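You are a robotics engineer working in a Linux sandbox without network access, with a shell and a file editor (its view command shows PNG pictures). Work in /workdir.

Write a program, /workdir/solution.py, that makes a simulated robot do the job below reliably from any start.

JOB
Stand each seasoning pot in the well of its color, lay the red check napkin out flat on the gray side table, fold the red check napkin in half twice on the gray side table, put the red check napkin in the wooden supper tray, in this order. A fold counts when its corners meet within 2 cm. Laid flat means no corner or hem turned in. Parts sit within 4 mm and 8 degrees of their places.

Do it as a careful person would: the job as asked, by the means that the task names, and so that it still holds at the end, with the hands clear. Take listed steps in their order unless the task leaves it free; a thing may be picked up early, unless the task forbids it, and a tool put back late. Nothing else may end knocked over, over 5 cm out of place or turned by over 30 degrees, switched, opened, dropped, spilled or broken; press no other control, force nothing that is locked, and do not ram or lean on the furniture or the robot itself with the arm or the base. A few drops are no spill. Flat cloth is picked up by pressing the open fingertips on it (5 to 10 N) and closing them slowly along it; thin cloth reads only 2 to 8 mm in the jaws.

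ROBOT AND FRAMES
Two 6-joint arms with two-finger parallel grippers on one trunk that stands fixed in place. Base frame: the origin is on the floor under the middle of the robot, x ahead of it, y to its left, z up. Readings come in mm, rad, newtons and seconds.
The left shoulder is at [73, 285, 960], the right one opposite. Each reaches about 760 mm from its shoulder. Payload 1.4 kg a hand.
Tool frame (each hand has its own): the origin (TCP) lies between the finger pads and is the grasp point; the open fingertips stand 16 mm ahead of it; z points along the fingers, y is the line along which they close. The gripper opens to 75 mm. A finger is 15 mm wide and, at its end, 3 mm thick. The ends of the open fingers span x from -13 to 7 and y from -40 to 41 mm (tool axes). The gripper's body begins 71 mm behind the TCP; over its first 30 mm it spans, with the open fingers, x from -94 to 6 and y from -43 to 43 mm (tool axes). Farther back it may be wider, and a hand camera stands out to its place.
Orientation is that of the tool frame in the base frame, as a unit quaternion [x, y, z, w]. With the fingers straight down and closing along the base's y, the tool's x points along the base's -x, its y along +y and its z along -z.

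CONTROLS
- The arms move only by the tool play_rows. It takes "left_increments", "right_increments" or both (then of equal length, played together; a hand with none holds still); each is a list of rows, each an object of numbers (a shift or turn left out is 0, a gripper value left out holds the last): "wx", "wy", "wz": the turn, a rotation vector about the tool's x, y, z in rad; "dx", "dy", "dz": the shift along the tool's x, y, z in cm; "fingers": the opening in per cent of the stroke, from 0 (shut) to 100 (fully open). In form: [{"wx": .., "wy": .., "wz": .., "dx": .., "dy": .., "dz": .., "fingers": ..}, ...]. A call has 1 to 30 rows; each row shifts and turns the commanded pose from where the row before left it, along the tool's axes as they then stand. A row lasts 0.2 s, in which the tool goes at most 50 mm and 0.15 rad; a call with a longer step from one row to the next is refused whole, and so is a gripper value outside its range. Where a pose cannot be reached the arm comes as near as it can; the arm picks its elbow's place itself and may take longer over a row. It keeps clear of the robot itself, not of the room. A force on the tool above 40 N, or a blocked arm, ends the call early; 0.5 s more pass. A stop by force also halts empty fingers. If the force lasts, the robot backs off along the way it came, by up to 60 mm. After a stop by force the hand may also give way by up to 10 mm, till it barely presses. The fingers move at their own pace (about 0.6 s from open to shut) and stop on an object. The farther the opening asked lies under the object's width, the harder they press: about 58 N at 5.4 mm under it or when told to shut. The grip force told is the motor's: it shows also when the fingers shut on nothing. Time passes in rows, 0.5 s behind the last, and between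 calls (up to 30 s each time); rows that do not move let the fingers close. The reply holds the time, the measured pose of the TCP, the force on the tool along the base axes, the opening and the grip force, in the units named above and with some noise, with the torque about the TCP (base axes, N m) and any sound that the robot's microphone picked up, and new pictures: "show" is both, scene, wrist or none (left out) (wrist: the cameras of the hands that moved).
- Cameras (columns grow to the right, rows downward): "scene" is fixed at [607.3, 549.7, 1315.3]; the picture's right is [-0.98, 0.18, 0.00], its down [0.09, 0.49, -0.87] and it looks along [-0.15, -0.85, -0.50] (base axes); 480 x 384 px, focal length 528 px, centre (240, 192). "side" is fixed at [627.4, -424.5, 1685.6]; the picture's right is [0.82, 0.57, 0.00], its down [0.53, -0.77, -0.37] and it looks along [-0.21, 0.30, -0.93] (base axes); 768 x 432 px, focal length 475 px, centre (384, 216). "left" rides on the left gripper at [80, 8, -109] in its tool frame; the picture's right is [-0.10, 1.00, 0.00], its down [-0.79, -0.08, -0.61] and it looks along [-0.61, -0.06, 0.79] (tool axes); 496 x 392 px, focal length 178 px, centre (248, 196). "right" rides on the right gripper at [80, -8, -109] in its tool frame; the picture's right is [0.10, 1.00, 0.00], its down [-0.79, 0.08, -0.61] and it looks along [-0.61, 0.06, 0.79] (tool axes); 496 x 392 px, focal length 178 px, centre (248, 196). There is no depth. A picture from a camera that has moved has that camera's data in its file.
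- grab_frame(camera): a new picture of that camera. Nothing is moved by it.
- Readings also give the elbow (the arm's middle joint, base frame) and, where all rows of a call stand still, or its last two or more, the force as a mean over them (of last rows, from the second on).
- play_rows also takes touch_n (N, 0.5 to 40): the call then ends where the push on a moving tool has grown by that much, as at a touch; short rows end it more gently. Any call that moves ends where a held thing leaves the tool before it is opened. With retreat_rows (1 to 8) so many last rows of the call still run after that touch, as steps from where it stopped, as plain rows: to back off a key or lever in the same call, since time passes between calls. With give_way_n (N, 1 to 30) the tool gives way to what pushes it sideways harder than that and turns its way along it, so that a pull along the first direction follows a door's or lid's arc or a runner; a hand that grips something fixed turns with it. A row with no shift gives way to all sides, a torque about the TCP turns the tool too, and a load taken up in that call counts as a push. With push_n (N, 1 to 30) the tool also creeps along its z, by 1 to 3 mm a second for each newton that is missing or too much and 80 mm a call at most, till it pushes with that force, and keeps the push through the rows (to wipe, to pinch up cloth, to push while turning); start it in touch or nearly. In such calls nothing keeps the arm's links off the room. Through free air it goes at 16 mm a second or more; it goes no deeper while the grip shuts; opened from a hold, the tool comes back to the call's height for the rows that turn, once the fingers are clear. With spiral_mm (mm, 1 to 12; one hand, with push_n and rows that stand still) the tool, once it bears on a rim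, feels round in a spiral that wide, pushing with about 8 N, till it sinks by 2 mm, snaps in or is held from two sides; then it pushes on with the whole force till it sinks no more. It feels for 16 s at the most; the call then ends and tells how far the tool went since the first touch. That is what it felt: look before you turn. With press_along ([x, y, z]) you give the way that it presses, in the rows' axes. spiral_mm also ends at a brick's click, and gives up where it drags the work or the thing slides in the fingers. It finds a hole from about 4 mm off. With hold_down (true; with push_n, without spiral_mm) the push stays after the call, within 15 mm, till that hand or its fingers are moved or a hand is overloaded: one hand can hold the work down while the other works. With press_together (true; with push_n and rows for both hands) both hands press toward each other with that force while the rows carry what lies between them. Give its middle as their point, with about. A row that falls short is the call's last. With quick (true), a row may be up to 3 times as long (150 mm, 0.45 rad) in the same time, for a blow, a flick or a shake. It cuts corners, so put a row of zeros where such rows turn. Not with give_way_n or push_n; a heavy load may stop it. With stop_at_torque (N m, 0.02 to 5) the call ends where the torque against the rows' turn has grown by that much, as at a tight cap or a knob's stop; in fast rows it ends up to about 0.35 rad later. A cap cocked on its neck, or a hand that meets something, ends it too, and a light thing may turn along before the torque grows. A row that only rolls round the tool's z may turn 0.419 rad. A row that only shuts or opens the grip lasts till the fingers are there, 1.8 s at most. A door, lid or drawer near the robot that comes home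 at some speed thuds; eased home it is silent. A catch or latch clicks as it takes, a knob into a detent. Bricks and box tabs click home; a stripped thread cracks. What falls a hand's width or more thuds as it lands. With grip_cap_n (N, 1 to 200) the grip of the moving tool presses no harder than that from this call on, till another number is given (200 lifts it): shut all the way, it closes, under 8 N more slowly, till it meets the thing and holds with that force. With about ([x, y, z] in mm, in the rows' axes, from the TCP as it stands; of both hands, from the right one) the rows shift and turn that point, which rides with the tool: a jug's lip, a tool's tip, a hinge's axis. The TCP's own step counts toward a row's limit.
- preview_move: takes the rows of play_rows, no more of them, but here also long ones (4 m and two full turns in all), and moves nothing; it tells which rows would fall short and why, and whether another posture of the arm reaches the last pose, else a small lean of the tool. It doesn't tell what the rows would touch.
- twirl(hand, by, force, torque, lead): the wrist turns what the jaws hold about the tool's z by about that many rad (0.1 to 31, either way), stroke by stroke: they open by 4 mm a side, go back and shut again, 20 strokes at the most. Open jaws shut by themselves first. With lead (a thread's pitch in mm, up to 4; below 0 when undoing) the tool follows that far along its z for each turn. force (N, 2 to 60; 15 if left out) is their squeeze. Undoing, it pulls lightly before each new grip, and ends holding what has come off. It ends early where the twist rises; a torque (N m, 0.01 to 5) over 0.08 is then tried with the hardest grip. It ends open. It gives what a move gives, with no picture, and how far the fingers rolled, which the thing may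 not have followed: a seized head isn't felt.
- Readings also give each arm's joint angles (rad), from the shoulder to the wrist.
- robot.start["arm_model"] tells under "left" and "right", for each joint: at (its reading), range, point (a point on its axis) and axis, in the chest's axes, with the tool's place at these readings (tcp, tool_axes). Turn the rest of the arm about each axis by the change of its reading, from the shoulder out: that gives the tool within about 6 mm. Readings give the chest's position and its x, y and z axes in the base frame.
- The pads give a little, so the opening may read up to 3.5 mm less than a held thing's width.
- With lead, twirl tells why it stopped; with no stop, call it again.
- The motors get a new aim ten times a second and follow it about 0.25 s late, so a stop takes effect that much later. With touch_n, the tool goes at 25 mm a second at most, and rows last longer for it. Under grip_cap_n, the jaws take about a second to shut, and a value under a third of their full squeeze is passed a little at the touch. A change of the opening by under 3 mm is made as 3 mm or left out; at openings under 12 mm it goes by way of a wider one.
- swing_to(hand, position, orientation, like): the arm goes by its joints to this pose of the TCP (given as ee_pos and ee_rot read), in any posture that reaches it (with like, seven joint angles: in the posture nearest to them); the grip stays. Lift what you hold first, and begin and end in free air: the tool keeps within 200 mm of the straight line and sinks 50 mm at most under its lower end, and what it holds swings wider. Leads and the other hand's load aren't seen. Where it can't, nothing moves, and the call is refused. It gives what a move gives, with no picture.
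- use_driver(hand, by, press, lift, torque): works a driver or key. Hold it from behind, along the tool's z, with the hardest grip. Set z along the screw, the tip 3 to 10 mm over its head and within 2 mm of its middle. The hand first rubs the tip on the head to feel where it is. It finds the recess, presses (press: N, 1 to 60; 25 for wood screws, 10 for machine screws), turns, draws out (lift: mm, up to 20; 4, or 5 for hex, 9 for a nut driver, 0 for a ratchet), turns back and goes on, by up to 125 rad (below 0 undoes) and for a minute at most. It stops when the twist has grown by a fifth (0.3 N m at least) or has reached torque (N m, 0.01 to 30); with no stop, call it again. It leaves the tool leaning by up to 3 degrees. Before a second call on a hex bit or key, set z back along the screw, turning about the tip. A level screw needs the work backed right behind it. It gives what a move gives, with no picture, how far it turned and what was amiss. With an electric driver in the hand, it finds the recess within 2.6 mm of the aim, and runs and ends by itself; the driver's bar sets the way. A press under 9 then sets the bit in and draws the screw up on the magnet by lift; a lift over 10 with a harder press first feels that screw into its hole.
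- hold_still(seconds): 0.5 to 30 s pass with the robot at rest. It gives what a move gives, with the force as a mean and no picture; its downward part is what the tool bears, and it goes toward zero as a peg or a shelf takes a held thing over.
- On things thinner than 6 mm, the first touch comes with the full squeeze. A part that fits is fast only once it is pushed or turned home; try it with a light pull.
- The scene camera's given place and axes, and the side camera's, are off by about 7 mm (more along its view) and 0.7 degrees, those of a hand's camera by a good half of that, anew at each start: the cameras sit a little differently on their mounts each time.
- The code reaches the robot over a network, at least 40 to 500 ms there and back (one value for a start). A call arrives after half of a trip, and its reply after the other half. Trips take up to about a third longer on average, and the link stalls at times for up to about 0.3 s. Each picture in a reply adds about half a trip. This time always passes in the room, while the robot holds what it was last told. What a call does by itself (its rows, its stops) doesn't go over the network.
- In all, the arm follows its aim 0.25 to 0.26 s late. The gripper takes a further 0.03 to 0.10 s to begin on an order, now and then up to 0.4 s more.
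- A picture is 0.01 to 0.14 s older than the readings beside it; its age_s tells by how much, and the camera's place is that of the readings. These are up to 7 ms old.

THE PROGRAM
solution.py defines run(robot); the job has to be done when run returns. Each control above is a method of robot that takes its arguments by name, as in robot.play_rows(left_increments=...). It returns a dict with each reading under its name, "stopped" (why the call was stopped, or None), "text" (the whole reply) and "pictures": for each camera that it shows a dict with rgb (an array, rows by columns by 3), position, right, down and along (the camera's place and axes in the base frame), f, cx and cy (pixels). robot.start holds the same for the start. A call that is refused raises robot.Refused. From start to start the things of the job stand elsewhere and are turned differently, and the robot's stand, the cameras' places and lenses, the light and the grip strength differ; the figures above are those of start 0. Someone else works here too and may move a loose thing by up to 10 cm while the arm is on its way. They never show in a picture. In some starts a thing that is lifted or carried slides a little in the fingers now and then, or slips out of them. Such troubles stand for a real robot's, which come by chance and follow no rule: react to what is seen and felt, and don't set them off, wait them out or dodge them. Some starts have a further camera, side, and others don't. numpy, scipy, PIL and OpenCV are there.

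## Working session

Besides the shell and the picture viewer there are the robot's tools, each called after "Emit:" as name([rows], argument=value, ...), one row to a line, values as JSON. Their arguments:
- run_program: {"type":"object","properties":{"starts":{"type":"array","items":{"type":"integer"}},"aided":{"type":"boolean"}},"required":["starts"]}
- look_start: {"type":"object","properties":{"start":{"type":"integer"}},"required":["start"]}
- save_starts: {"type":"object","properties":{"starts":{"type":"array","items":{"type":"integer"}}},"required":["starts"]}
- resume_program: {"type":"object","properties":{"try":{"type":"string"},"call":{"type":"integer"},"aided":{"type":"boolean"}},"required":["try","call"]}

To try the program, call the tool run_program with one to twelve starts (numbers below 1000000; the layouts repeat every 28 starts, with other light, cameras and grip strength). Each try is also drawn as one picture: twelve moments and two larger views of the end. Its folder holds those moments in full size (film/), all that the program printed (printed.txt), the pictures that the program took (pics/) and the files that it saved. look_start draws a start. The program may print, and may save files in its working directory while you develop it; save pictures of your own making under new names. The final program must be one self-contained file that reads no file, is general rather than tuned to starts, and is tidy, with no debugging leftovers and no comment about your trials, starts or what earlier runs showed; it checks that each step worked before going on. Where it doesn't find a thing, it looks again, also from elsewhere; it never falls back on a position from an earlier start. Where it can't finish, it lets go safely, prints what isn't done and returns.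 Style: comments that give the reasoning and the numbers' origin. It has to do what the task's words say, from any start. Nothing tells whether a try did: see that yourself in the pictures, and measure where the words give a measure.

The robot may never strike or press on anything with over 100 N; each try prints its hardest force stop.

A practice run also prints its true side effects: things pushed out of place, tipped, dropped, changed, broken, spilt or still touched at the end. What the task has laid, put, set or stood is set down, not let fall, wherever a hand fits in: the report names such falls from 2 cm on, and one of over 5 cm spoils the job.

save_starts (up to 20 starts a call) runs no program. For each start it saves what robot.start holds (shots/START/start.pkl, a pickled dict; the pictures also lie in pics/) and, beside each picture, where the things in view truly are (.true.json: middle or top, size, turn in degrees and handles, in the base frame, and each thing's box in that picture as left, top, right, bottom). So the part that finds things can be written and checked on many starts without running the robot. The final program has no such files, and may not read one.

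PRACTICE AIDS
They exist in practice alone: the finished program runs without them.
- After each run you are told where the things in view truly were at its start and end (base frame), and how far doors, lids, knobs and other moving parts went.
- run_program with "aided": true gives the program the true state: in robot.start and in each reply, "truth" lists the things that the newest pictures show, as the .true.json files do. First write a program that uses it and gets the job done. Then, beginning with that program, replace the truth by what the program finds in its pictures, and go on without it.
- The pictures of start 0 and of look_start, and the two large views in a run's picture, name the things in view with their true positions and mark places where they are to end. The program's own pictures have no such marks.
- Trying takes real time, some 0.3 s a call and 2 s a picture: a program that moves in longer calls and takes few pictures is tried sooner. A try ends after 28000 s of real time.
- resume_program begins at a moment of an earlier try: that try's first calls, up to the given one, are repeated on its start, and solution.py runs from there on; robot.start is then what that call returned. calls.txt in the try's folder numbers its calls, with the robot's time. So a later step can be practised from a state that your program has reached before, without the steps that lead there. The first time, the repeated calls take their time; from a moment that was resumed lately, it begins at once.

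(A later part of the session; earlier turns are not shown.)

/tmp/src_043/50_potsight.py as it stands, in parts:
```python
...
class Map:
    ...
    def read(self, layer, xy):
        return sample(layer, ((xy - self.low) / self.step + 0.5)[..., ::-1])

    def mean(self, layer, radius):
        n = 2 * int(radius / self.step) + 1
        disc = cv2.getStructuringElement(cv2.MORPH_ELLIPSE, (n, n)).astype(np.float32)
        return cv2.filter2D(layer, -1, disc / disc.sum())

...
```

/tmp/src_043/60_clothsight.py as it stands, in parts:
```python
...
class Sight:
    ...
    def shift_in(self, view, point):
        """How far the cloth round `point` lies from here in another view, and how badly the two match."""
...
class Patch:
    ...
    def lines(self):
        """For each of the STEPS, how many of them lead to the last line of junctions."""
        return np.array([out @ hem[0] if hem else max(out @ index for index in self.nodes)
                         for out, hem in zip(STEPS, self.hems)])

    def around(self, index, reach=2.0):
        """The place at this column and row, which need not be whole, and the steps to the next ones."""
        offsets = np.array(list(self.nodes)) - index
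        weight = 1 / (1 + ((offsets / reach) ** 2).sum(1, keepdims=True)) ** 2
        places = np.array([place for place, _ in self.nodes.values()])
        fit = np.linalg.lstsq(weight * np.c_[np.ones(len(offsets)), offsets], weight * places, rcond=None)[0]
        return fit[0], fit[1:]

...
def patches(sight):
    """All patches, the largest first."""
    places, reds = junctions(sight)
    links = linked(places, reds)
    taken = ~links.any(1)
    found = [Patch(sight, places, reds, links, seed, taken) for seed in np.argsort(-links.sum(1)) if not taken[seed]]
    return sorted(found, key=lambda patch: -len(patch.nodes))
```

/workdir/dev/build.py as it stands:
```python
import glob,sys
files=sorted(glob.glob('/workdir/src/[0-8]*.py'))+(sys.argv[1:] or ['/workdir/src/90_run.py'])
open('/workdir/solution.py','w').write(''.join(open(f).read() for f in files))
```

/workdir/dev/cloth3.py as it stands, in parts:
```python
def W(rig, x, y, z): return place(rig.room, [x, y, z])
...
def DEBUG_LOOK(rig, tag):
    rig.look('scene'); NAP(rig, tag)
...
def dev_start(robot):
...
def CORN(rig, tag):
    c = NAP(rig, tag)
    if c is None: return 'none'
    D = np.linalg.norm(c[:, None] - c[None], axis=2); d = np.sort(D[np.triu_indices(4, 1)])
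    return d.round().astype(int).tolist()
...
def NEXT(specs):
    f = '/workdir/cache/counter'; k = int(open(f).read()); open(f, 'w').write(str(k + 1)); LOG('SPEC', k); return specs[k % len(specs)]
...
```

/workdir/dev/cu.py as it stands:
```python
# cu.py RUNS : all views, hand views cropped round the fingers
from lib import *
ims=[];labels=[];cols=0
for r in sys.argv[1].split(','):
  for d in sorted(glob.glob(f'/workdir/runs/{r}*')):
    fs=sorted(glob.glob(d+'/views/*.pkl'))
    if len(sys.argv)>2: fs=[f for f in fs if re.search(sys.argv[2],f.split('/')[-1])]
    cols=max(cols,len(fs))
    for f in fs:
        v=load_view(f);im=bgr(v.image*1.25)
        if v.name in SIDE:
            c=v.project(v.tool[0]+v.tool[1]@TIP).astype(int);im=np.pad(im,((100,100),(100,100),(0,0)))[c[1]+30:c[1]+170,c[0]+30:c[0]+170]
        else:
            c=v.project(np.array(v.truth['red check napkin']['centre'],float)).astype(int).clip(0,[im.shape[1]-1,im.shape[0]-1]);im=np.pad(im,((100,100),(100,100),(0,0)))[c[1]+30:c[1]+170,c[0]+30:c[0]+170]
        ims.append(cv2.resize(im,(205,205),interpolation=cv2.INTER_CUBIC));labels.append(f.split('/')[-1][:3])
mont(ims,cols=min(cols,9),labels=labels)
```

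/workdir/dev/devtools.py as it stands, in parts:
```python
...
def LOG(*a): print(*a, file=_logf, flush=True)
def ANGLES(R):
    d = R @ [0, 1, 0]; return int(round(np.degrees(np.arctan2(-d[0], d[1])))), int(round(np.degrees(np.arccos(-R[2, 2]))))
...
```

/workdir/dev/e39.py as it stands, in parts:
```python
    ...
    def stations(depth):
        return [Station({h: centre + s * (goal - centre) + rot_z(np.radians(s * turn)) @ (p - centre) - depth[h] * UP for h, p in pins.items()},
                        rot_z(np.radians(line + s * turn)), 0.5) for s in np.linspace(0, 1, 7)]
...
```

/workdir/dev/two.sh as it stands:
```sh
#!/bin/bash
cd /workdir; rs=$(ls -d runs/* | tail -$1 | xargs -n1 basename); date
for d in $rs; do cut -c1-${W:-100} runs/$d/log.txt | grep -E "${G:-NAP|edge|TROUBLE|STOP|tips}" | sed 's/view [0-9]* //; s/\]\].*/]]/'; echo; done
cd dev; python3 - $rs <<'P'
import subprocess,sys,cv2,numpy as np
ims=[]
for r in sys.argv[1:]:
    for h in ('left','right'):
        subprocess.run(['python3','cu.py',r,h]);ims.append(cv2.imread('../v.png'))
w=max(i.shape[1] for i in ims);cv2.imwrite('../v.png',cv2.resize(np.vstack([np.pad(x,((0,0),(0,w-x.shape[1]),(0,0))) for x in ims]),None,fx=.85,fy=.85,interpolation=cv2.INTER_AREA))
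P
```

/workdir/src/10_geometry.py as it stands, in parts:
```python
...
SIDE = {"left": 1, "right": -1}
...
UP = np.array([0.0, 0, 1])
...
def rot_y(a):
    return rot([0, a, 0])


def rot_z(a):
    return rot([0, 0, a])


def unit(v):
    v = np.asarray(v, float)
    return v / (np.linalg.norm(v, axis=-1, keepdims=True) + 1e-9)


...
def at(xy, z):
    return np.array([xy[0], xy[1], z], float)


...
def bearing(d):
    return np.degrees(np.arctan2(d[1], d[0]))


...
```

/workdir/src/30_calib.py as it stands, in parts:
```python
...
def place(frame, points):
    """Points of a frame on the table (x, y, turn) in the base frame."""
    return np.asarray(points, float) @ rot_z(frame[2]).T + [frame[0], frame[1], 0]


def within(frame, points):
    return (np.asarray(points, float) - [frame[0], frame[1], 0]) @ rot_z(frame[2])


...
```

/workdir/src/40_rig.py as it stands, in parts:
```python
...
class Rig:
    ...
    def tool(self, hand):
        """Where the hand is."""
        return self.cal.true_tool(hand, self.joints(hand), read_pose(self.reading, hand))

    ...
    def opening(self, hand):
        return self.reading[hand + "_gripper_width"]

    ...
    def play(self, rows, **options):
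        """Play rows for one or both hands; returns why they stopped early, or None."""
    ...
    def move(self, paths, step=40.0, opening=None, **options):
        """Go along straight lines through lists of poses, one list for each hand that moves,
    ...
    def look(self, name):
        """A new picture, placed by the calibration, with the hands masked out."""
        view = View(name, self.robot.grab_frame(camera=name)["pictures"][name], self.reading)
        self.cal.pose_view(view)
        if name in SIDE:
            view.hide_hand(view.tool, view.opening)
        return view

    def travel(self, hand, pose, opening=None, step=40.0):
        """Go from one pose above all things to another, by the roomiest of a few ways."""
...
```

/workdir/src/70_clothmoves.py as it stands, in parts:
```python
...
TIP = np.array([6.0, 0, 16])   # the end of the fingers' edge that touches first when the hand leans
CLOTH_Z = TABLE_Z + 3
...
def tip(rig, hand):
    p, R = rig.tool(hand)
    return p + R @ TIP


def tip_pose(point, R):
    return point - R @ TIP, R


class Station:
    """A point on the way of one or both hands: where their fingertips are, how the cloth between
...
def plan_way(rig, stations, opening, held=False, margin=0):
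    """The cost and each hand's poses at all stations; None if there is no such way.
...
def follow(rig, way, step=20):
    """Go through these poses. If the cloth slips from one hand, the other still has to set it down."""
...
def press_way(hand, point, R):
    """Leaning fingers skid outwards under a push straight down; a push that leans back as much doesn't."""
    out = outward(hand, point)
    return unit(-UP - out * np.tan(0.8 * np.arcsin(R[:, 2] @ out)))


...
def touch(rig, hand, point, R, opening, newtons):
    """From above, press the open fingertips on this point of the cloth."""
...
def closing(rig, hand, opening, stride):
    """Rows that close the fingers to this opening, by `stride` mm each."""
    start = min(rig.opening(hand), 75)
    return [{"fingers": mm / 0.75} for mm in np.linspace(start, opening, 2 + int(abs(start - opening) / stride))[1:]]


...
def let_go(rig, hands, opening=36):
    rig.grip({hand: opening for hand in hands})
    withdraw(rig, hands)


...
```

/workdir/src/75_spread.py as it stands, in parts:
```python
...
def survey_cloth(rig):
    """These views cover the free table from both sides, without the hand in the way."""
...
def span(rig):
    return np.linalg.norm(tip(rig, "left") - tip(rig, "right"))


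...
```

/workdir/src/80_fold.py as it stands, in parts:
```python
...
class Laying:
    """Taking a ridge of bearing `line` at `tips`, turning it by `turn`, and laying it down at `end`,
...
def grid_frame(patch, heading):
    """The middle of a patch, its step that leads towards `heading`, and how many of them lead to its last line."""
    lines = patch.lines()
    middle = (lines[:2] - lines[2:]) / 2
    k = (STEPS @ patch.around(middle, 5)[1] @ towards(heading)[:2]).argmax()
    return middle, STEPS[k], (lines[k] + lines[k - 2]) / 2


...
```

```bash
cd /workdir && cat src/60_clothsight.py src/75_spread.py
```

```text
# ---------------------------------------------------------- seeing the napkin
CHECK, CHECKS = 14.8, 20   # the napkin has 20 by 20 checks: red where two stripes cross, pink on one, white on none


def disc(pixels):
    return cv2.getStructuringElement(cv2.MORPH_ELLIPSE, (pixels, pixels))


class Sight:
    """A level region seen from above, each point in the view that looks down on it most steeply."""

    def __init__(self, views, low, high, z):
        # The two hands' views disagree by some mm, so only those of the last hand are joined.
        planes = [Map(view, low, high, z, 1.5) for view in views if view.name == views[-1].name]
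        self.plane, self.xy = planes[0], planes[0].xy
        merit = np.array([cv2.erode(plane.seen, disc(5)) / (1 + (plane.lean(self.xy) ** 2).sum(2)) for plane in planes])
        best = merit.argmax(0)[None, ..., None]
        self.rgb = np.take_along_axis(np.array([plane.rgb for plane in planes]), best, 0)[0]
        self.seen = (merit.max(0) > 0).astype(np.float32)
        u, v = chroma(cv2.GaussianBlur(self.rgb, (0, 0), 0.7))
        tinted = (u > 0.22) & (v < 0.28) & (self.seen > 0)   # wood is yellower
        closed = cv2.morphologyEx(np.pad(tinted, 20).astype(np.uint8), cv2.MORPH_CLOSE, disc(19))[20:-20, 20:-20]
        self.reddish = cv2.morphologyEx(closed, cv2.MORPH_OPEN, disc(5))
        count, labels, stats, _ = cv2.connectedComponentsWithStats(self.reddish)
        self.cloth = (labels == 1 + stats[1:, 4].argmax() if count > 1 else labels > 0).astype(np.float32)
        self.points = self.xy[self.cloth > 0]
        self.area = len(self.points) * 1.5 ** 2
        # The number of stripes at each point. Red has u near 1.3, and pink a third of that.
        red = np.percentile(u[self.cloth > 0], 88) if self.area else 1.3
        self.stripes = (np.interp(u / red, [0.06, 0.33, 0.9], [0, 1, 2]) * tinted.any() * (v < 0.35) * self.seen).astype(np.float32)
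        self.patches = patches(self)
        # Raised cloth is displaced differently in each view, which breaks the checks where two of them meet.
        self.parts = [Sight([view], low, high, z) for view in views if len(views) > 1]

    def read(self, layer, xy):
        return self.plane.read(layer, np.asarray(xy)[..., :2])

    def shift_in(self, view, point):
        """How far the cloth round `point` lies from here in another view, and how badly the two match."""
        near = Sight([view], point - 60, point + 60, self.plane.z)
        weight = near.seen * np.exp(-0.5 * ((near.xy - point[:2]) ** 2).sum(2) / 25 ** 2)
        shifts = np.mgrid[-13:14, -13:14].reshape(2, -1).T   # the pattern repeats after two checks
        misfit = np.array([(weight * (near.stripes - self.read(self.stripes, near.xy - shift)) ** 2).sum()
                           for shift in shifts]) / (weight.sum() + 1e-6)
        return at(shifts[misfit < misfit.min() + 0.01].mean(0), 0), misfit.min()

    def outline(self, point, along, out):
        """Points of the napkin's outline from `point` on, 5 mm apart, until it turns off by 35 degrees."""
        offsets = [0.0] * 5
        for s in range(5, 300, 5):
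            across = offsets[-1] + np.arange(-12, 13)
            inside = self.read(self.cloth, point + s * along + across[:, None] * out) > 0.5
            offset = across[0] + inside.sum()
            if not inside[:3].all() or inside[-3:].any() or abs(offset - offsets[-5]) > 17:
                break
            offsets.append(offset)
        return point + 5 * np.arange(len(offsets) - 4)[:, None] * along + np.array(offsets[4:])[:, None] * out


def junctions(sight):
    """Places where a red, a white and two pink checks meet, and the direction to the red one."""
    step = sight.plane.step
    grid = np.mgrid[-7:8, -7:8].transpose(1, 2, 0) * step
    window = (np.linalg.norm(grid, axis=2) < 10.6).astype(np.float32)
    window /= window.sum()
    level = sight.stripes - 1
    angles = np.arange(0, 360, 10)
    misfit = []
    for angle in angles:
        pattern = np.tanh(grid @ rot_z(np.radians(angle - 45))[:2, :2] / 2.5).mean(2).astype(np.float32)
        misfit.append((window * pattern ** 2).sum() - 2 * cv2.filter2D(level, -1, window * pattern))
    misfit = np.array(misfit) + cv2.filter2D(level ** 2, -1, window)
    least = misfit.min(0)
    i, j = np.nonzero((least < 0.14) & (least == cv2.erode(least, disc(11))))
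    # Places and directions between the samples come from weighted means round each minimum.
    weight = np.exp(-misfit / 0.03).astype(np.float32)
    sums = [cv2.blur(layer, (5, 5))[i, j] for layer in
            (weight.sum(0), weight.sum(0)[..., None] * sight.xy, np.tensordot(weight, circle(36), (0, 0)))]
    places, reds = sums[1] / sums[0][:, None], unit(sums[2])
    # At a hem the table passes for a white check, but not for a pink one.
    across = 8 * reds[:, ::-1] * [-1, 1]
    true = np.minimum(sight.read(sight.stripes, places + across), sight.read(sight.stripes, places - across)) > 0.45
    return places[true], reds[true]


STEPS = np.array([[1, 0], [0, 1], [-1, 0], [0, -1]])


def linked(places, reds):
    """Which junctions are neighbours. Only the sides of whole checks count, so that a link
    does not jump from one layer of cloth to another that happens to lie alike."""
    way = places[None] - places[:, None]
    along = unit(way)
    slant = (along * reds[:, None]).sum(2)
    mirrored = reds[:, None] - 2 * slant[..., None] * along   # a neighbour's red check is the mirror image
    links = ((abs(np.linalg.norm(way, axis=2) - CHECK) < 4.5) & (abs(abs(slant) - 0.69) < 0.23)
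             & ((mirrored * reds[None]).sum(2) > 0.9))
    links = (links & links.T).astype(np.float32)
    diagonal = (links @ links == 2) & ~np.eye(len(places), dtype=bool)
    return (links > 0) & (diagonal.astype(np.float32) @ links > 0)


class Patch:
    """A piece of the napkin whose checks can be followed without a break. `nodes` holds, for each
    junction's column and row, its place and the directions of rising columns and rows there.
    `hems` holds, for each of the STEPS, the junctions in the last line before a hem."""

    def __init__(self, sight, places, reds, links, seed, taken):
        self.nodes = {}
        queue = [((0, 0), seed)]
        for index, k in queue:
            if index not in self.nodes and not taken[k]:
                axes = rot_z(np.radians(bearing(reds[k]) - bearing((-1.0) ** np.array(index))))[:2, :2].T
                self.nodes[index], taken[k] = (places[k], axes), True
                queue += [(tuple(index + STEPS[(STEPS @ axes @ (places[j] - places[k])).argmax()]), j)
                          for j in np.flatnonzero(links[k])]
        self.hems = []
        for out in STEPS:
            last = [index for index in self.nodes if tuple(index + out) not in self.nodes
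                    and abs(self.hem_depth(sight, index, out) - CHECK) < 4.5]
            lines = [out @ index for index in last]
            self.hems.append([index for index in last if out @ index == max(lines, key=lines.count)])

    def lines(self):
        """For each of the STEPS, how many of them lead to the last line of junctions."""
        return np.array([out @ hem[0] if hem else max(out @ index for index in self.nodes)
                         for out, hem in zip(STEPS, self.hems)])

    def around(self, index, reach=2.0):
        """The place at this column and row, which need not be whole, and the steps to the next ones."""
        offsets = np.array(list(self.nodes)) - index
        weight = 1 / (1 + ((offsets / reach) ** 2).sum(1, keepdims=True)) ** 2
        places = np.array([place for place, _ in self.nodes.values()])
        fit = np.linalg.lstsq(weight * np.c_[np.ones(len(offsets)), offsets], weight * places, rcond=None)[0]
        return fit[0], fit[1:]

    def hem_depth(self, sight, index, out):
        """How far beyond a junction, in the grid's direction `out`, the checks end on the bare table; or 0."""
        place, axes = self.nodes[index]
        red = (-1.0) ** np.array(index)   # towards the stripes
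        along = (red * (out == 0)) @ axes
        depths = np.arange(3, 28.0)
        lines = place + depths[:, None, None] * (out @ axes) + CHECK / 2 * np.array([[-1], [0.7], [1], [1.3]]) * along
        stripes = sight.read(sight.stripes, lines)
        plain, striped, level = stripes[:, 0], stripes[:, 1:].mean(1), 1 + (red @ out > 0)
        if (sight.read(sight.seen, lines).min() < 0.9 or max(striped[-7:].mean(), plain[-7:].mean()) > 0.25
                or abs(striped[:7].mean() - level) > 0.5 or abs(plain[:7].mean() - level + 1) > 0.45):
            return 0
        return depths[3] + (striped[3:] > 0.4 * striped[2:7].mean()).sum() - 0.5


def patches(sight):
    """All patches, the largest first."""
    places, reds = junctions(sight)
    links = linked(places, reds)
    taken = ~links.any(1)
    found = [Patch(sight, places, reds, links, seed, taken) for seed in np.argsort(-links.sum(1)) if not taken[seed]]
    return sorted(found, key=lambda patch: -len(patch.nodes))


# ------------------------------------------------------- spreading the napkin
TABLE_FRONT = -250.0      # in the room's frame, as are all places below
FREE_MIDDLES = (313, 335, 352)   # y of the napkin's middle: between the tray and the neighbours, or more to the left
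HANG_Z = 1040.0           # the napkin's length over the table
LEAST_SPAN = 85.0         # between two pinches, which only hands that lean apart can manage
CORNER_INSET = 55.0       # a pinch nearer to a corner leaves it curled
# The ways of the fingertips (x, height) that lay a hanging napkin down, away from the robot (1) or
# towards it (-1). They go farther than its length, so that its trailing hem is dragged straight.
LAYING = {1: ((-262, 297), (-258, 215), (-228, 140), (-170, 80), (-100, 42), (-35, 20), (10, 12), (34, 6)),
          -1: ((60, 297), (70, 215), (15, 185), (-50, 140), (-115, 80), (-165, 28), (-198, 12), (-228, 6))}
LIKING = {1: 60, -1: -80}   # only the way out passes over the table's edge, which irons the napkin
STROKE = 62.0             # the cloth in a pinch's ridge, and on from there towards the corner
HEAP_LAYING = ((50, 297), (60, 215), (15, 175), (-60, 125), (-125, 60), (-170, 12))


def survey_cloth(rig):
    """These views cover the free table from both sides, without the hand in the way."""
    views = []
    rig.grip({hand: 75 for hand in SIDE})
    rig.park_both()
    for hand, tour in (("left", [(-20, 410, -15)]), ("right", [(-150, 300, 5), (-40, 280, 10), (70, 320, 15)])):
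        poses = [rig.vantage(hand, place(rig.room, [x, y, TABLE_Z]), 960, heading, 0) for x, y, heading in tour]
        views += [rig.look_from(hand, pose) for pose in poses if pose]
        rig.park(hand)
    return Sight(views, place(rig.room, [-290, 100, 0]), place(rig.room, [WALLS[0], 520, 0]), CLOTH_Z - 1)


class Hold:
    """Two points to pinch. The napkin is laid down with the side `out` ahead."""

    def __init__(self, merit, points, out, on_hem):
        self.merit, self.out, self.on_hem = merit, unit(at(out, 0)), on_hem
        self.points = [at(point, CLOTH_Z) for point in points]
        self.wide = on_hem and np.linalg.norm(points[1] - points[0]) > 160


def on_table(rig, points):
    return points[within(rig.room, np.c_[points, 0 * points[:, 0]])[:, 0] > TABLE_FRONT + 14]


def hem_holds(rig, sight):
    """Holds on hems that lie in the open, as far apart as these can be followed."""
    for patch in sight.patches:
        for k, hem in enumerate(patch.hems):
            if len(hem) < 2:
                continue
            out = unit(np.mean([STEPS[k] @ patch.nodes[index][1] for index in hem], 0))
            along = np.array([-out[1], out[0]])
            line, ends, corners = [patch.nodes[index][0] for index in hem], np.zeros(2), np.zeros(2, bool)
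            for i, sign in enumerate((-1, 1)):
                step, side = STEPS[(k + sign) % 4], patch.hems[(k + sign) % 4]
                last = max(hem, key=lambda index: step @ index)
                missing = step @ np.subtract(side[0], last) if len(side) > 1 else -1
                corners[i] = 0 <= missing < 5
                if corners[i]:
                    ends[i] = sign * patch.nodes[last][0] @ along + CHECK * (1 + missing) - CORNER_INSET
                else:
                    line += list(sight.outline(patch.nodes[last][0] + CHECK * out, sign * along, out) - CHECK * out)
                    ends[i] = max(sign * along @ point for point in line) - 12
            # A short straight edge without a corner may as well be a fold.
            if not corners.any() and len(hem) < 10:
                continue
            if not corners.all():
                ends += corners * np.clip(135 - ends.sum(), 0, 12)
                ends -= ~corners * max(ends.sum() - (CHECK * CHECKS - 2 * CORNER_INSET), 0) / (~corners).sum()
            line = np.array(sorted(line, key=lambda point: point @ along))
            points = np.array([s * along + np.interp(s, line @ along, line @ out) * out for s in ends * [-1, 1]])
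            if ends.sum() > LEAST_SPAN and len(on_table(rig, points)) == 2:
                yield Hold(7 * len(hem) + ends.sum() + 45 * corners.sum(), points, out, True)


def footprint(rig, sight):
    """Points of the table that have cloth on them. What stands up also hides the table behind it,
    but another piece of table in each view."""
    solid = np.all([(part.reddish > 0) | (part.seen < 1) for part in [sight] + sight.parts], 0)
    return on_table(rig, sight.xy[solid & (sight.cloth > 0)])


def heap_holds(rig, sight, inset):
    """Holds on any two ends of whatever lies there."""
    cloth = footprint(rig, sight)
    ends = [cloth[abs(s - s.max() + inset) < 19].mean(0) for s in circle(16) @ cloth.T]
    for i, j in zip(*np.triu_indices(16, 4)):
        across = np.cross(UP, at(ends[j] - ends[i], 0))
        if j - i <= 12 and np.linalg.norm(across) > LEAST_SPAN and abs(unit(across)[0]) > 0.5:
            yield Hold(0.5 * np.linalg.norm(across), (ends[i], ends[j]), across * np.sign(across[0]), False)


def pair(middle, line, width, **options):
    """A station with both hands on a level line of this bearing, from the right hand to the left one."""
    return Station({hand: middle + SIDE[hand] * width / 2 * towards(line) for hand in SIDE},
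                   rot_z(np.radians(line - 90)), **options)


class Spreading:
    """Lifting the napkin by a hold, stretching it, and laying it down in the direction `lead` at this y."""

    def __init__(self, rig, hold, lead, y):
        self.rig, self.hold, self.lead, self.y = rig, hold, lead, y
        self.care = 1 if hold.on_hem else 0.03
        self.across = 90 + np.degrees(rig.room[2])
        left = np.cross(UP, lead * hold.out) if hold.on_hem else towards(self.across)
        self.tips = dict(zip(SIDE, sorted(hold.points, key=lambda point: -point @ left)))

    def hanging(self, width):
        return pair(place(self.rig.room, [-110, self.y, HANG_Z]), self.across, width, care=0.4 * self.care)

    def lifting(self, tips):
        """The napkin is peeled off the table before it is turned, since dragging it sideways would roll it up."""
        middle, chord = (tips["left"] + tips["right"]) / 2, tips["left"] - tips["right"]
        line, width, top = bearing(chord), np.linalg.norm(chord), self.hanging(0).tips["left"]
        peel = -self.hold.out if self.hold.on_hem else (top - middle) / 100
        points = [at(middle + back * peel, z) for back, z in ((0, 810), (20, 890), (45, 965), (70, HANG_Z))]
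        turned = [pair(point, line, width, care=0.4 * self.care) for point in points]
        turned += [pair(points[-1] + s * (top - points[-1]), line + s * wrap(self.across - line), width, care=0.4 * self.care)
                   for s in (1 / 3, 2 / 3)]
        return turned + [self.hanging(width)]

    def laying(self, width):
        strokes = {hand: SIDE[hand] * STROKE * towards(self.across) for hand in SIDE}
        return [pair(place(self.rig.room, [x, self.y, CLOTH_Z + z]), self.across, width, care=self.care * (0.4 + ramp(z, 200, 50)),
                     strokes=strokes if z < 8 and self.hold.wide else ())
                for x, z in (LAYING[self.lead] if self.hold.on_hem else HEAP_LAYING)]

    def plan(self):
        """Plan the whole way, and return its cost."""
        chord = self.tips["left"] - self.tips["right"]
        plan = abs(wrap(self.across - bearing(chord))) < 105 and plan_way(   # the arms cannot cross
            self.rig, taking(self.tips, rot_z(np.radians(bearing(chord) - 90)), self.care) + self.lifting(self.tips)
            + self.laying(np.linalg.norm(chord)), PINCH_OPENING)
        cost, self.way = plan or (BARRED, None)
        return cost

    def pull_taut(self):
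        """Move the hands apart until they lag, which they do by 1 mm for each newton. Returns their span."""
        rig, width = self.rig, span(self.rig)
        while width < 330 and width - span(rig) < 7 and all(holds_cloth(rig, hand) for hand in SIDE):
            width += 12
            plan = plan_way(rig, [self.hanging(width)], 10, held=True)
            if not plan:
                break
            follow(rig, plan[1], step=12)
        LOG('   taut', round(width), round(span(rig)), rig.opening('left'), rig.opening('right'))
        return span(rig) - 3

    def run(self, sight):
        """False if the napkin could not be taken by this hold."""
        rig, hold = self.rig, self.hold
        tips = take(rig, self.way[:2], PINCH_OPENING, sight if hold.on_hem else None,
                    partial(pinch, inward=-8 * hold.on_hem * hold.out))
        if not tips:
            return False
        up = self.lifting(tips)
        way = held_way(rig, up + self.laying(np.linalg.norm(tips["left"] - tips["right"])), PINCH_OPENING)
        if not way:
            let_go(rig, SIDE)
            return False
        follow(rig, way[:len(up)], step=25)
        width = self.pull_taut()
        DEBUG_LOOK(rig, 'taut')
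        if not all(holds_cloth(rig, hand) for hand in SIDE):
            raise Trouble("the napkin has slipped")
        downs = (held_way(rig, self.laying(narrower), PINCH_OPENING) for narrower in np.arange(width, 70, -25))
        follow(rig, next(filter(None, downs), way[len(up):]), step=15)
        DEBUG_LOOK(rig, 'low')
        if hold.wide:
            # One hand smooths its corner while the other one holds the hem.
            unpinch(rig, "right", -STROKE * towards(self.across))
            press_cloth(rig, "right", [{}] * 3, 10, hold_down=True)
            unpinch(rig, "left", STROKE * towards(self.across))
            withdraw(rig, SIDE)
        else:
            let_go(rig, SIDE)
        return True


def span(rig):
    return np.linalg.norm(tip(rig, "left") - tip(rig, "right"))


def choose_spreading(rig, sight, whim, failed):
    """The most promising way to spread the napkin that the arms can manage, or None. When the
    promising ones have not helped, chance gets a say of about `whim` in their merits."""
    options = [(hold.merit + LIKING[lead], hold, lead)
               for part in [sight] + sight.parts for hold in hem_holds(rig, part) for lead in (1, -1)]
    options += [(hold.merit, hold, -1) for hold in heap_holds(rig, sight, 31 + 6 * min(len(failed), 3))]
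    options = [(merit + whim * rig.dice.normal(), hold, lead) for merit, hold, lead in options
               if all(np.linalg.norm(np.mean(hold.points, 0) - np.mean(other.points, 0)) > 18 for other in failed)]
    best = -np.inf, None
    for merit, hold, lead in sorted(options, key=lambda option: -option[0])[:30]:
        for y in FREE_MIDDLES if merit - 10 > best[0] else ():
            spreading = Spreading(rig, hold, lead, y)
            cost = spreading.plan()
            if cost < BARRED and merit - 0.6 * cost > best[0]:
                best = merit - 0.6 * cost, spreading
            if cost < 70:
                break
    return best[1]


def cheapest(plans):
    plans = [plan for plan in plans if plan]
    LOG('   plans', [round(plan[0]) for plan in plans])
    return min(plans, key=lambda plan: plan[0])[1] if plans else None


def fetch(rig, sight):
    """Draw the napkin, by its leading part, to where both hands reach it."""
    cloth = footprint(rig, sight)
    shift = place(rig.room, [-110, FREE_MIDDLES[0], 0]) - at(cloth.mean(0), 0)
    point = at(cloth[cloth @ shift[:2] >= np.percentile(cloth @ shift[:2], 40)].mean(0), CLOTH_Z)
    ends = [point + 60 * UP, point + shift + 60 * UP, point + shift + 25 * unit(shift) + 15 * UP]
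    way = cheapest(plan_way(rig, taking({hand: point}, np.eye(3), 0.02) + [Station({hand: end}, np.eye(3), 0.02) for end in ends],
                            PINCH_OPENING) for hand in SIDE)
    if not way or not take(rig, way[:1], PINCH_OPENING):
        return False
    follow(rig, way[1:])
    let_go(rig, way[0])
    return True


def set_down(rig):
    """After any trouble with the napkin: bring it down on the free table with one hand, and park both."""
    holding = [hand for hand in SIDE if holds_cloth(rig, hand)]
    for hand in SIDE:
        if hand not in holding[-1:]:
            let_go(rig, [hand])
            rig.park(hand)
    for hand in holding[-1:]:
        start, end = tip(rig, hand), place(rig.room, [-130, FREE_MIDDLES[0] + 60 * SIDE[hand], CLOTH_Z + 15])
        points = [at(start, max(start[2], 900)), at(end + [120, 0, 0], max(start[2], 900)), end + [70, 0, 90], end]
        way = held_way(rig, [Station({hand: point}, np.eye(3), 0.02) for point in points], PINCH_OPENING)
        if not way:
            raise Trouble("there is no way to set the napkin down")
        follow(rig, way)
        let_go(rig, [hand])
        rig.park(hand)
```

```bash
cd /workdir && cat > dev/e40.py <<'EOF'
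CAL_RUN = '076'
def press_both(rig, rows, newtons):
    way = np.mean([press_way(h, tip(rig, h), rig.tool(h)[1]) @ rig.tool(h)[1] for h in rows], 0)
    rig.play(rows, push_n=newtons, press_along=unit(way).tolist())
def take_both(rig, way, opening, newtons):
    poses = way[-1]; points = {h: p + R @ TIP for h, (p, R) in poses.items()}
    for h, (p, R) in poses.items():
        rig.travel(h, (p + 50 * UP, R), opening=opening)
        touch(rig, h, points[h], R, opening, newtons)
    return points
def run(robot):
    rig = dev_start(robot)
    sp = NEXT(eval(open('/workdir/cache/specs').read())); LOG(sp)
    sight = survey_cloth(rig); a = CORN(rig, 'before')
    patch = sight.patches[0]
    middle, left, _ = grid_frame(patch, 90)
    tips = {hand: at(patch.around(middle + SIDE[hand] * sp['half'] * left)[0], CLOTH_Z + 1) for hand in SIDE}
    line = bearing(tips["left"] - tips["right"]); y = within(rig.room, (tips['left'] + tips['right']) / 2)[1]
    LOG('FOLD2', patch.lines(), [within(rig.room, p)[:2] for p in tips.values()], line)
    lay = Laying(rig, tips, line, 90 - line, place(rig.room, [sp['x'], y, CLOTH_Z]), sp['lead'])
    first = Station(tips, rot_z(np.radians(line)), 20, {h: 50 * UP for h in SIDE})
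    cost, way = plan_way(rig, [first] + lay.stations(tips), sp['opening'], margin=6)
    LOG('cost', cost, [[ANGLES(p[h][1]) for p in way[::3]] for h in SIDE])
    take_both(rig, way[:1], sp['opening'], sp['N'])
    press_both(rig, {h: closing(rig, 'left', 0, 8) for h in SIDE}, sp['N'])
    rig.move({h: [tip_pose(tip(rig, h) + 8 * UP, way[0][h][1])] for h in SIDE}, step=10)
    LOG('   pinched', [(tip(rig, h) - tips[h], rig.opening(h)) for h in SIDE])
    DEBUG_LOOK(rig, 'pinched')
    for h in SIDE: rig.look(h)
    follow(rig, way[1:6], step=15); DEBUG_LOOK(rig, 'hang')
    for h in SIDE: rig.look(h)
    follow(rig, way[6:], step=15); DEBUG_LOOK(rig, 'low')
    for h in SIDE: rig.look(h)
    let_go(rig, SIDE, 16)
    for h in SIDE: rig.look(h)
    rig.look('scene'); print(sp, a[:2], CORN(rig, 'done'))
EOF
python3 dev/build.py dev/devtools.py dev/cloth3.py dev/e40.py
cat > cache/specs <<'EOF'
[dict(half=3.6, opening=44, N=6, lead=0, x=-70), dict(half=3.6, opening=73, N=8, lead=0, x=-70), dict(half=3.6, opening=58, N=12, lead=0, x=-70)]
EOF
echo 0 > cache/counter; tail -3 runs/083_start108/calls.txt; cat runs/083_start108/log.txt | cut -c1-200
```

```text
368 597.8 s play_rows
369 598.0 s grab_frame
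370 601.0 s play_rows
CLOTH
NAP before view 4 [[-194, 457, 741], [-202, 179, 741], [-209, 175, 741], [-190, 463, 742]] 0.49 757.0 sides [7, 278, 8, 289] t 540.2 real 118 call 0
SWIVEL 15 [[(-77, 20), (-46, 20), (-5, 25)], [(99, 19), (127, 32), (131, 48)]]
   pin left [-1.5  0.  -4.2]
   pin right [ 1.2 -0.2  1. ]
   at [array([0. , 0.2, 5. ]), array([1. , 0.1, 5. ])]
   at [array([ 9.8, -1.4,  5.5]), array([3.5, 0. , 6.1])]
   at [array([6. , 1.2, 6.5]), array([7.6, 3.4, 9.3])]
   at [array([ 4.5, -2. ,  7. ]), array([ 7.9,  4.9, 11.6])]
NAP turned view 8 [[-219, 261, 741], [62, 266, 741], [66, 260, 741], [-222, 258, 745]] 0.48 756.0 sides [6, 281, 7, 288] t 601.0 real 177 call 0
```

Emit:
resume_program(try="083_start108", call=370, aided=true)

```text
start 108: the program ran to its end; ended at 667 s after 46 calls; force stops 0; side effects: none; picture: runs/084_start108/film.png
truly, at the start (base frame, mm): white seasoning pot middle [388.0, -359.0, 768.0], turned -174.0 degrees; black seasoning pot middle [417.0, -159.0, 768.0], turned 23.0 degrees; red seasoning pot middle [397.0, -442.0, 768.0], turned -106.0 degrees; green seasoning pot middle [351.0, -240.0, 768.0], turned 18.0 degrees; red check napkin middle [528.0, 26.0, 759.0], its own corners [[471.0, 19.0, 745.0], [530.0, -49.0, 741.0], [580.0, -23.0, 745.0], [505.0, 168.0, 742.0]], 23% lying open; gray side table top [535.0, 115.0, 740.0], turned -90.0 degrees; wooden supper tray top [607.0, -330.0, 745.0], turned -90.0 degrees; wooden supper tray middle [580.0, -330.0, 752.0], turned -90.0 degrees; piston ring middle [470.0, 220.0, 744.0], turned -90.0 degrees; hand wheel middle [397.0, 335.0, 747.0], turned -90.0 degrees; roll of ground lamb middle [560.0, 217.0, 777.0], turned -90.0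 degrees; piston middle [475.0, 305.0, 757.0], turned -90.0 degrees; small ceramic coaster middle [560.0, 217.0, 743.0], turned 0.0 degrees; stuffer barrel middle [560.0, 299.0, 782.0], turned -90.0 degrees; stuffing nozzle middle [400.0, 432.0, 750.0], turned 0.0 degrees
truly, at the end (base frame, mm): white seasoning pot middle [469.0, -249.0, 774.0], turned 171.0 degrees; black seasoning pot middle [469.0, -302.0, 774.0], turned 23.0 degrees; red seasoning pot middle [470.0, -356.0, 774.0], turned -31.0 degrees; green seasoning pot middle [470.0, -411.0, 774.0], turned 18.0 degrees; red check napkin middle [472.0, 13.0, 748.0], its own corners [[392.0, -51.0, 741.0], [408.0, -39.0, 741.0], [408.0, -45.0, 741.0], [383.0, -47.0, 742.0]], 25% lying open; gray side table top [535.0, 115.0, 740.0], turned -90.0 degrees; wooden supper tray top [607.0, -330.0, 745.0], turned -90.0 degrees; roll of ground lamb middle [560.0, 217.0, 777.0], turned -90.0 degrees; piston ring middle [470.0, 220.0, 744.0], turned -90.0 degrees; small ceramic coaster middle [560.0, 217.0, 743.0], turned 0.0 degrees; stuffer barrel middle [560.0, 299.0, 782.0], turned -90.0 degrees; piston middle [475.0, 305.0, 757.0], turned -90.0 degrees; wooden supper tray middle [580.0, -330.0, 752.0], turned -90.0 degrees; hand wheel middle [397.0, 335.0, 747.0], turned -90.0 degrees; stuffer base middle [523.0, 435.0, 820.0], turned -90.0 degrees; stuffing nozzle middle [400.0, 432.0, 750.0], turned 0.0 degrees
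{'half': 3.6, 'opening': 44, 'N': 6, 'lead': 0, 'x': -70} [6, 7] [6, 10, 17, 20, 25, 26]
```

Emit:
resume_program(try="083_start108", call=370, aided=true)

```text
start 108: the program ran to its end; ended at 674 s after 50 calls; force stops 0; side effects: none; picture: runs/085_start108/film.png
truly, at the start (base frame, mm): white seasoning pot middle [388.0, -359.0, 768.0], turned -174.0 degrees; black seasoning pot middle [417.0, -159.0, 768.0], turned 23.0 degrees; red seasoning pot middle [397.0, -442.0, 768.0], turned -106.0 degrees; green seasoning pot middle [351.0, -240.0, 768.0], turned 18.0 degrees; red check napkin middle [528.0, 26.0, 759.0], its own corners [[471.0, 19.0, 745.0], [530.0, -49.0, 741.0], [580.0, -23.0, 745.0], [505.0, 168.0, 742.0]], 23% lying open; gray side table top [535.0, 115.0, 740.0], turned -90.0 degrees; wooden supper tray top [607.0, -330.0, 745.0], turned -90.0 degrees; wooden supper tray middle [580.0, -330.0, 752.0], turned -90.0 degrees; piston ring middle [470.0, 220.0, 744.0], turned -90.0 degrees; hand wheel middle [397.0, 335.0, 747.0], turned -90.0 degrees; roll of ground lamb middle [560.0, 217.0, 777.0], turned -90.0 degrees; piston middle [475.0, 305.0, 757.0], turned -90.0 degrees; small ceramic coaster middle [560.0, 217.0, 743.0], turned 0.0 degrees; stuffer barrel middle [560.0, 299.0, 782.0], turned -90.0 degrees; stuffing nozzle middle [400.0, 432.0, 750.0], turned 0.0 degrees
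truly, at the end (base frame, mm): white seasoning pot middle [469.0, -249.0, 774.0], turned 171.0 degrees; black seasoning pot middle [469.0, -302.0, 774.0], turned 23.0 degrees; red seasoning pot middle [470.0, -356.0, 774.0], turned -31.0 degrees; green seasoning pot middle [470.0, -411.0, 774.0], turned 18.0 degrees; red check napkin middle [478.0, 10.0, 749.0], its own corners [[383.0, -37.0, 741.0], [461.0, -36.0, 740.0], [475.0, -56.0, 741.0], [389.0, -48.0, 743.0]], 25% lying open; gray side table top [535.0, 115.0, 740.0], turned -90.0 degrees; wooden supper tray top [607.0, -330.0, 745.0], turned -90.0 degrees; roll of ground lamb middle [560.0, 217.0, 777.0], turned -90.0 degrees; piston ring middle [470.0, 220.0, 744.0], turned -90.0 degrees; small ceramic coaster middle [560.0, 217.0, 743.0], turned 0.0 degrees; stuffer barrel middle [560.0, 299.0, 782.0], turned -90.0 degrees; piston middle [475.0, 305.0, 757.0], turned -90.0 degrees; wooden supper tray middle [580.0, -330.0, 752.0], turned -90.0 degrees; hand wheel middle [397.0, 335.0, 747.0], turned -90.0 degrees; stuffer base middle [523.0, 435.0, 820.0], turned -90.0 degrees; stuffing nozzle middle [400.0, 432.0, 750.0], turned 0.0 degrees
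{'half': 3.6, 'opening': 73, 'N': 8, 'lead': 0, 'x': -70} [6, 7] [13, 24, 73, 78, 86, 94]
```

```bash
cd /workdir && W=200 G='.' dev/two.sh 2
```

```text
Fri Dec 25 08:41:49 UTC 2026
CLOTH
SPEC 0
{'half': 3.6, 'opening': 44, 'N': 6, 'lead': 0, 'x': -70}
NAP before [[-219, 261, 741], [62, 266, 741], [66, 260, 741], [-222, 258, 745]]
FOLD2 [ 1  4 17  4] [array([-68.9, 385.7]), array([-70.4, 276.4])] 89.22601403969979
cost 53.206284918048254 [[(-76, 44), (-91, 20), (-90, 24), (-83, 47)], [(89, 36), (89, 60), (90, 61), (86, 40)]]
   pressed left [-68.9 385.7] (-76, 46) [-0.8 -2.6 -7.5] tilts [0.5 0.2] [0.02, -0.02, 0.04]
   pressed right [-70.4 276.4] (90, 37) [2.2 2.6 2. ] tilts [-0.4 -0.2] [-0.06, -0.09, -0.03]
   pinched [(array([ 0.9, -5.6, -6.3]), 2.0), (array([3.3, 3.6, 3.7]), 2.2)]
NAP pinched [[-199, 262, 741], [59, 269, 741], [62, 266, 741], [-199, 259, 746]]
NAP hang [[-277, 287, 765], [-264, 293, 772], [-263, 291, 772], [-282, 285, 774]]
NAP low [[-193, 281, 741], [-177, 292, 741], [-176, 287, 741], [-199, 283, 742]]
NAP done [[-193, 281, 741], [-177, 293, 741], [-177, 287, 741], [-202, 285, 742]]

CLOTH
SPEC 1
{'half': 3.6, 'opening': 73, 'N': 8, 'lead': 0, 'x': -70}
NAP before [[-219, 261, 741], [62, 266, 741], [66, 260, 741], [-222, 258, 745]]
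FOLD2 [ 1  4 17  4] [array([-68.9, 386.1]), array([-70.4, 276.6])] 89.22711625951577
cost 53.13312787773799 [[(-76, 44), (-91, 20), (-90, 24), (-83, 47)], [(89, 36), (89, 60), (90, 61), (86, 40)]]
   pressed left [-68.9 386.1] (-77, 47) [ 0.6 -5.8 -8.4] tilts [0.5 0.3 0.3 0.2] [0.03, 0.0, 0.07]
   pressed right [-70.4 276.6] (90, 38) [5.2 4.9 1.7] tilts [-0.5 -0.4 -0.4 -0. ] [-0.05, -0.27, -0.03]
   pinched [(array([ 3.6, -8.4, -6.7]), 2.5), (array([7.4, 6.1, 3. ]), 2.9)]
NAP pinched [[-184, 268, 741], [46, 271, 741], [49, 271, 741], [-180, 264, 744]]
NAP hang [[-279, 300, 768], [-267, 287, 791], [-259, 278, 784], [-286, 292, 781]]
NAP low [[-201, 295, 741], [-124, 296, 740], [-110, 279, 741], [-194, 284, 742]]
NAP done [[-202, 295, 741], [-124, 296, 740], [-110, 276, 741], [-196, 284, 743]]
```

View /workdir/v.png

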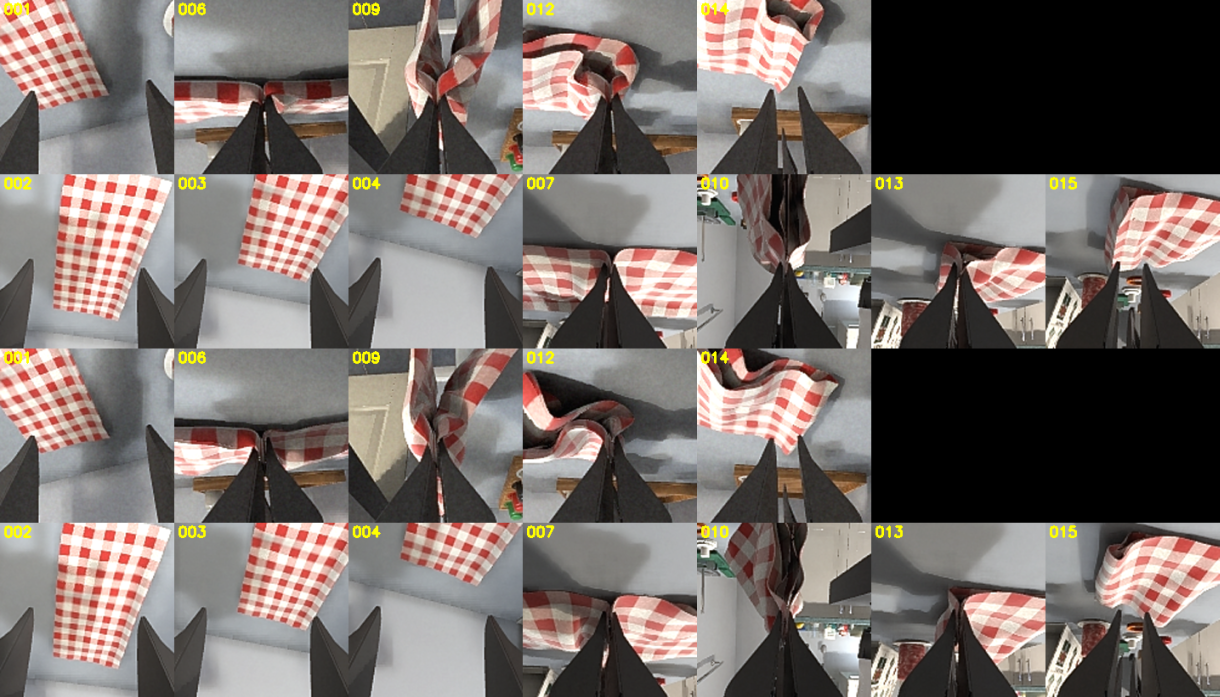

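View /workdir/runs/084_start108/film.png

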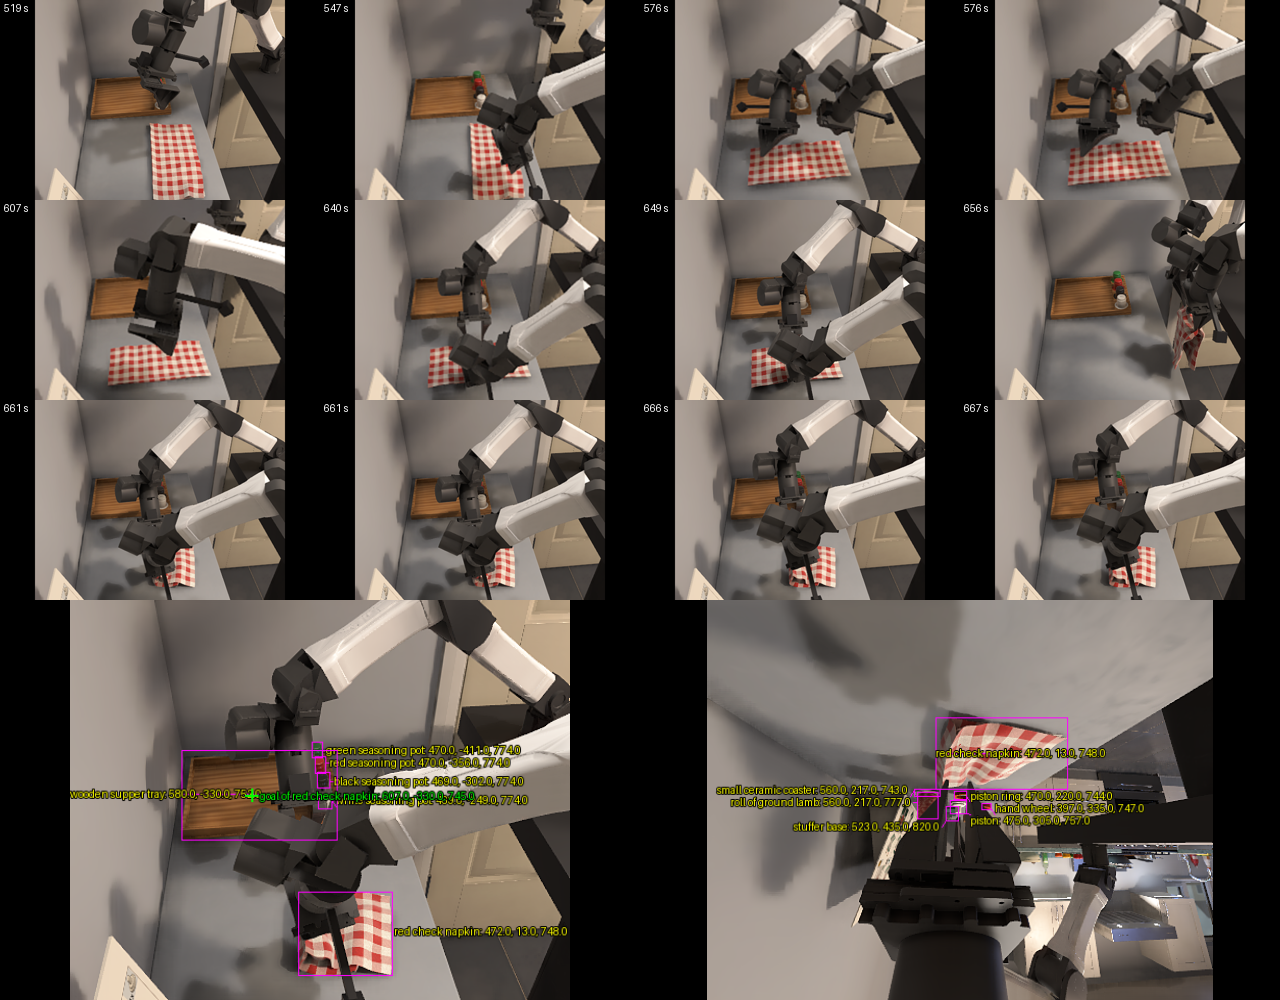

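```bash
cd /workdir && cat > dev/e41.py <<'EOF'
CAL_RUN = '076'
def press_both(rig, rows, newtons):
    way = np.mean([press_way(h, tip(rig, h), rig.tool(h)[1]) @ rig.tool(h)[1] for h in rows], 0)
    rig.play(rows, push_n=newtons, press_along=unit(way).tolist())
def take_both(rig, way, opening, newtons, sight):
    poses = way[-1]; points = {h: p + R @ TIP for h, (p, R) in poses.items()}
    for h, (p, R) in poses.items():
        rig.travel(h, (p + 70 * UP, R), opening=opening)
        shift, misfit = sight.shift_in(rig.look(h), points[h]); LOG('   close', h, shift[:2], round(misfit, 2))
        if misfit < 0.2: points[h] = points[h] + shift
        touch(rig, h, points[h], R, opening, newtons)
    return points
def second(rig, sight, sp):
    patch = sight.patches[0]
    middle, left, _ = grid_frame(patch, 90)
    tips = {hand: at(patch.around(middle + SIDE[hand] * sp['half'] * left)[0], CLOTH_Z + 1) for hand in SIDE}
    line = bearing(tips["left"] - tips["right"]); mid = (tips['left'] + tips['right']) / 2; x, y = within(rig.room, mid)[:2]
    width = np.linalg.norm(tips['left'] - tips['right']) + sp['stretch']
    LOG('FOLD2', patch.lines(), [within(rig.room, p)[:2] for p in tips.values()], line)
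    def st(x, z, tilt):
        frame = rot_y(np.radians(tilt)) @ rot_z(np.pi / 2)
        return Station({h: W(rig, x, y + SIDE[h] * width / 2, CLOTH_Z + z) for h in SIDE}, frame, 6)
    ups = [st(x, 70, 0), st(x, 170, 0), st((x - 280) / 2, 170, 0)]
    lay = [st(x, z, sp['tilt'] * s) for x, z, s in sp['way']]
    first = Station(tips, rot_z(np.radians(line)), 20, {h: 50 * UP for h in SIDE})
    cost, way = plan_way(rig, [first] + ups + lay, sp['opening'], margin=6)
    LOG('cost', cost, [[ANGLES(p[h][1]) for p in way[::2]] for h in SIDE])
    take_both(rig, way[:1], sp['opening'], sp['N'], sight)
    press_both(rig, {h: closing(rig, 'left', 0, 8) for h in SIDE}, sp['N'])
    rig.move({h: [tip_pose(tip(rig, h) + 8 * UP, way[0][h][1])] for h in SIDE}, step=10)
    LOG('   pinched', [(tip(rig, h) - tips[h], rig.opening(h)) for h in SIDE])
    DEBUG_LOOK(rig, 'pinched')
    follow(rig, way[1:5], step=15); DEBUG_LOOK(rig, 'hang')
    for h in SIDE: rig.look(h)
    follow(rig, way[5:], step=12); DEBUG_LOOK(rig, 'low'); LOG('   span', span(rig), width)
    for h in SIDE: rig.look(h)
    let_go(rig, SIDE, sp.get('release', 16))
    for h in SIDE: rig.look(h)
def run(robot):
    rig = dev_start(robot)
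    sp = NEXT(eval(open('/workdir/cache/specs').read())); LOG(sp)
    sight = survey_cloth(rig); a = CORN(rig, 'before')
    second(rig, sight, sp)
    rig.look('scene'); print(sp, a[:2], CORN(rig, 'done'))
EOF
python3 dev/build.py dev/devtools.py dev/cloth3.py dev/e41.py
cat > cache/specs <<'EOF'
[dict(dict(half=4.2, opening=44, N=6, stretch=0, tilt=40, way=((-280,170,0),(-280,70,.5),(-240,45,1),(-160,22,1),(-50,10,1))), **d) for d in (dict(), dict(opening=34, tilt=20), dict(stretch=8))]
EOF
echo 0 > cache/counter
```

```text
(no output)
```

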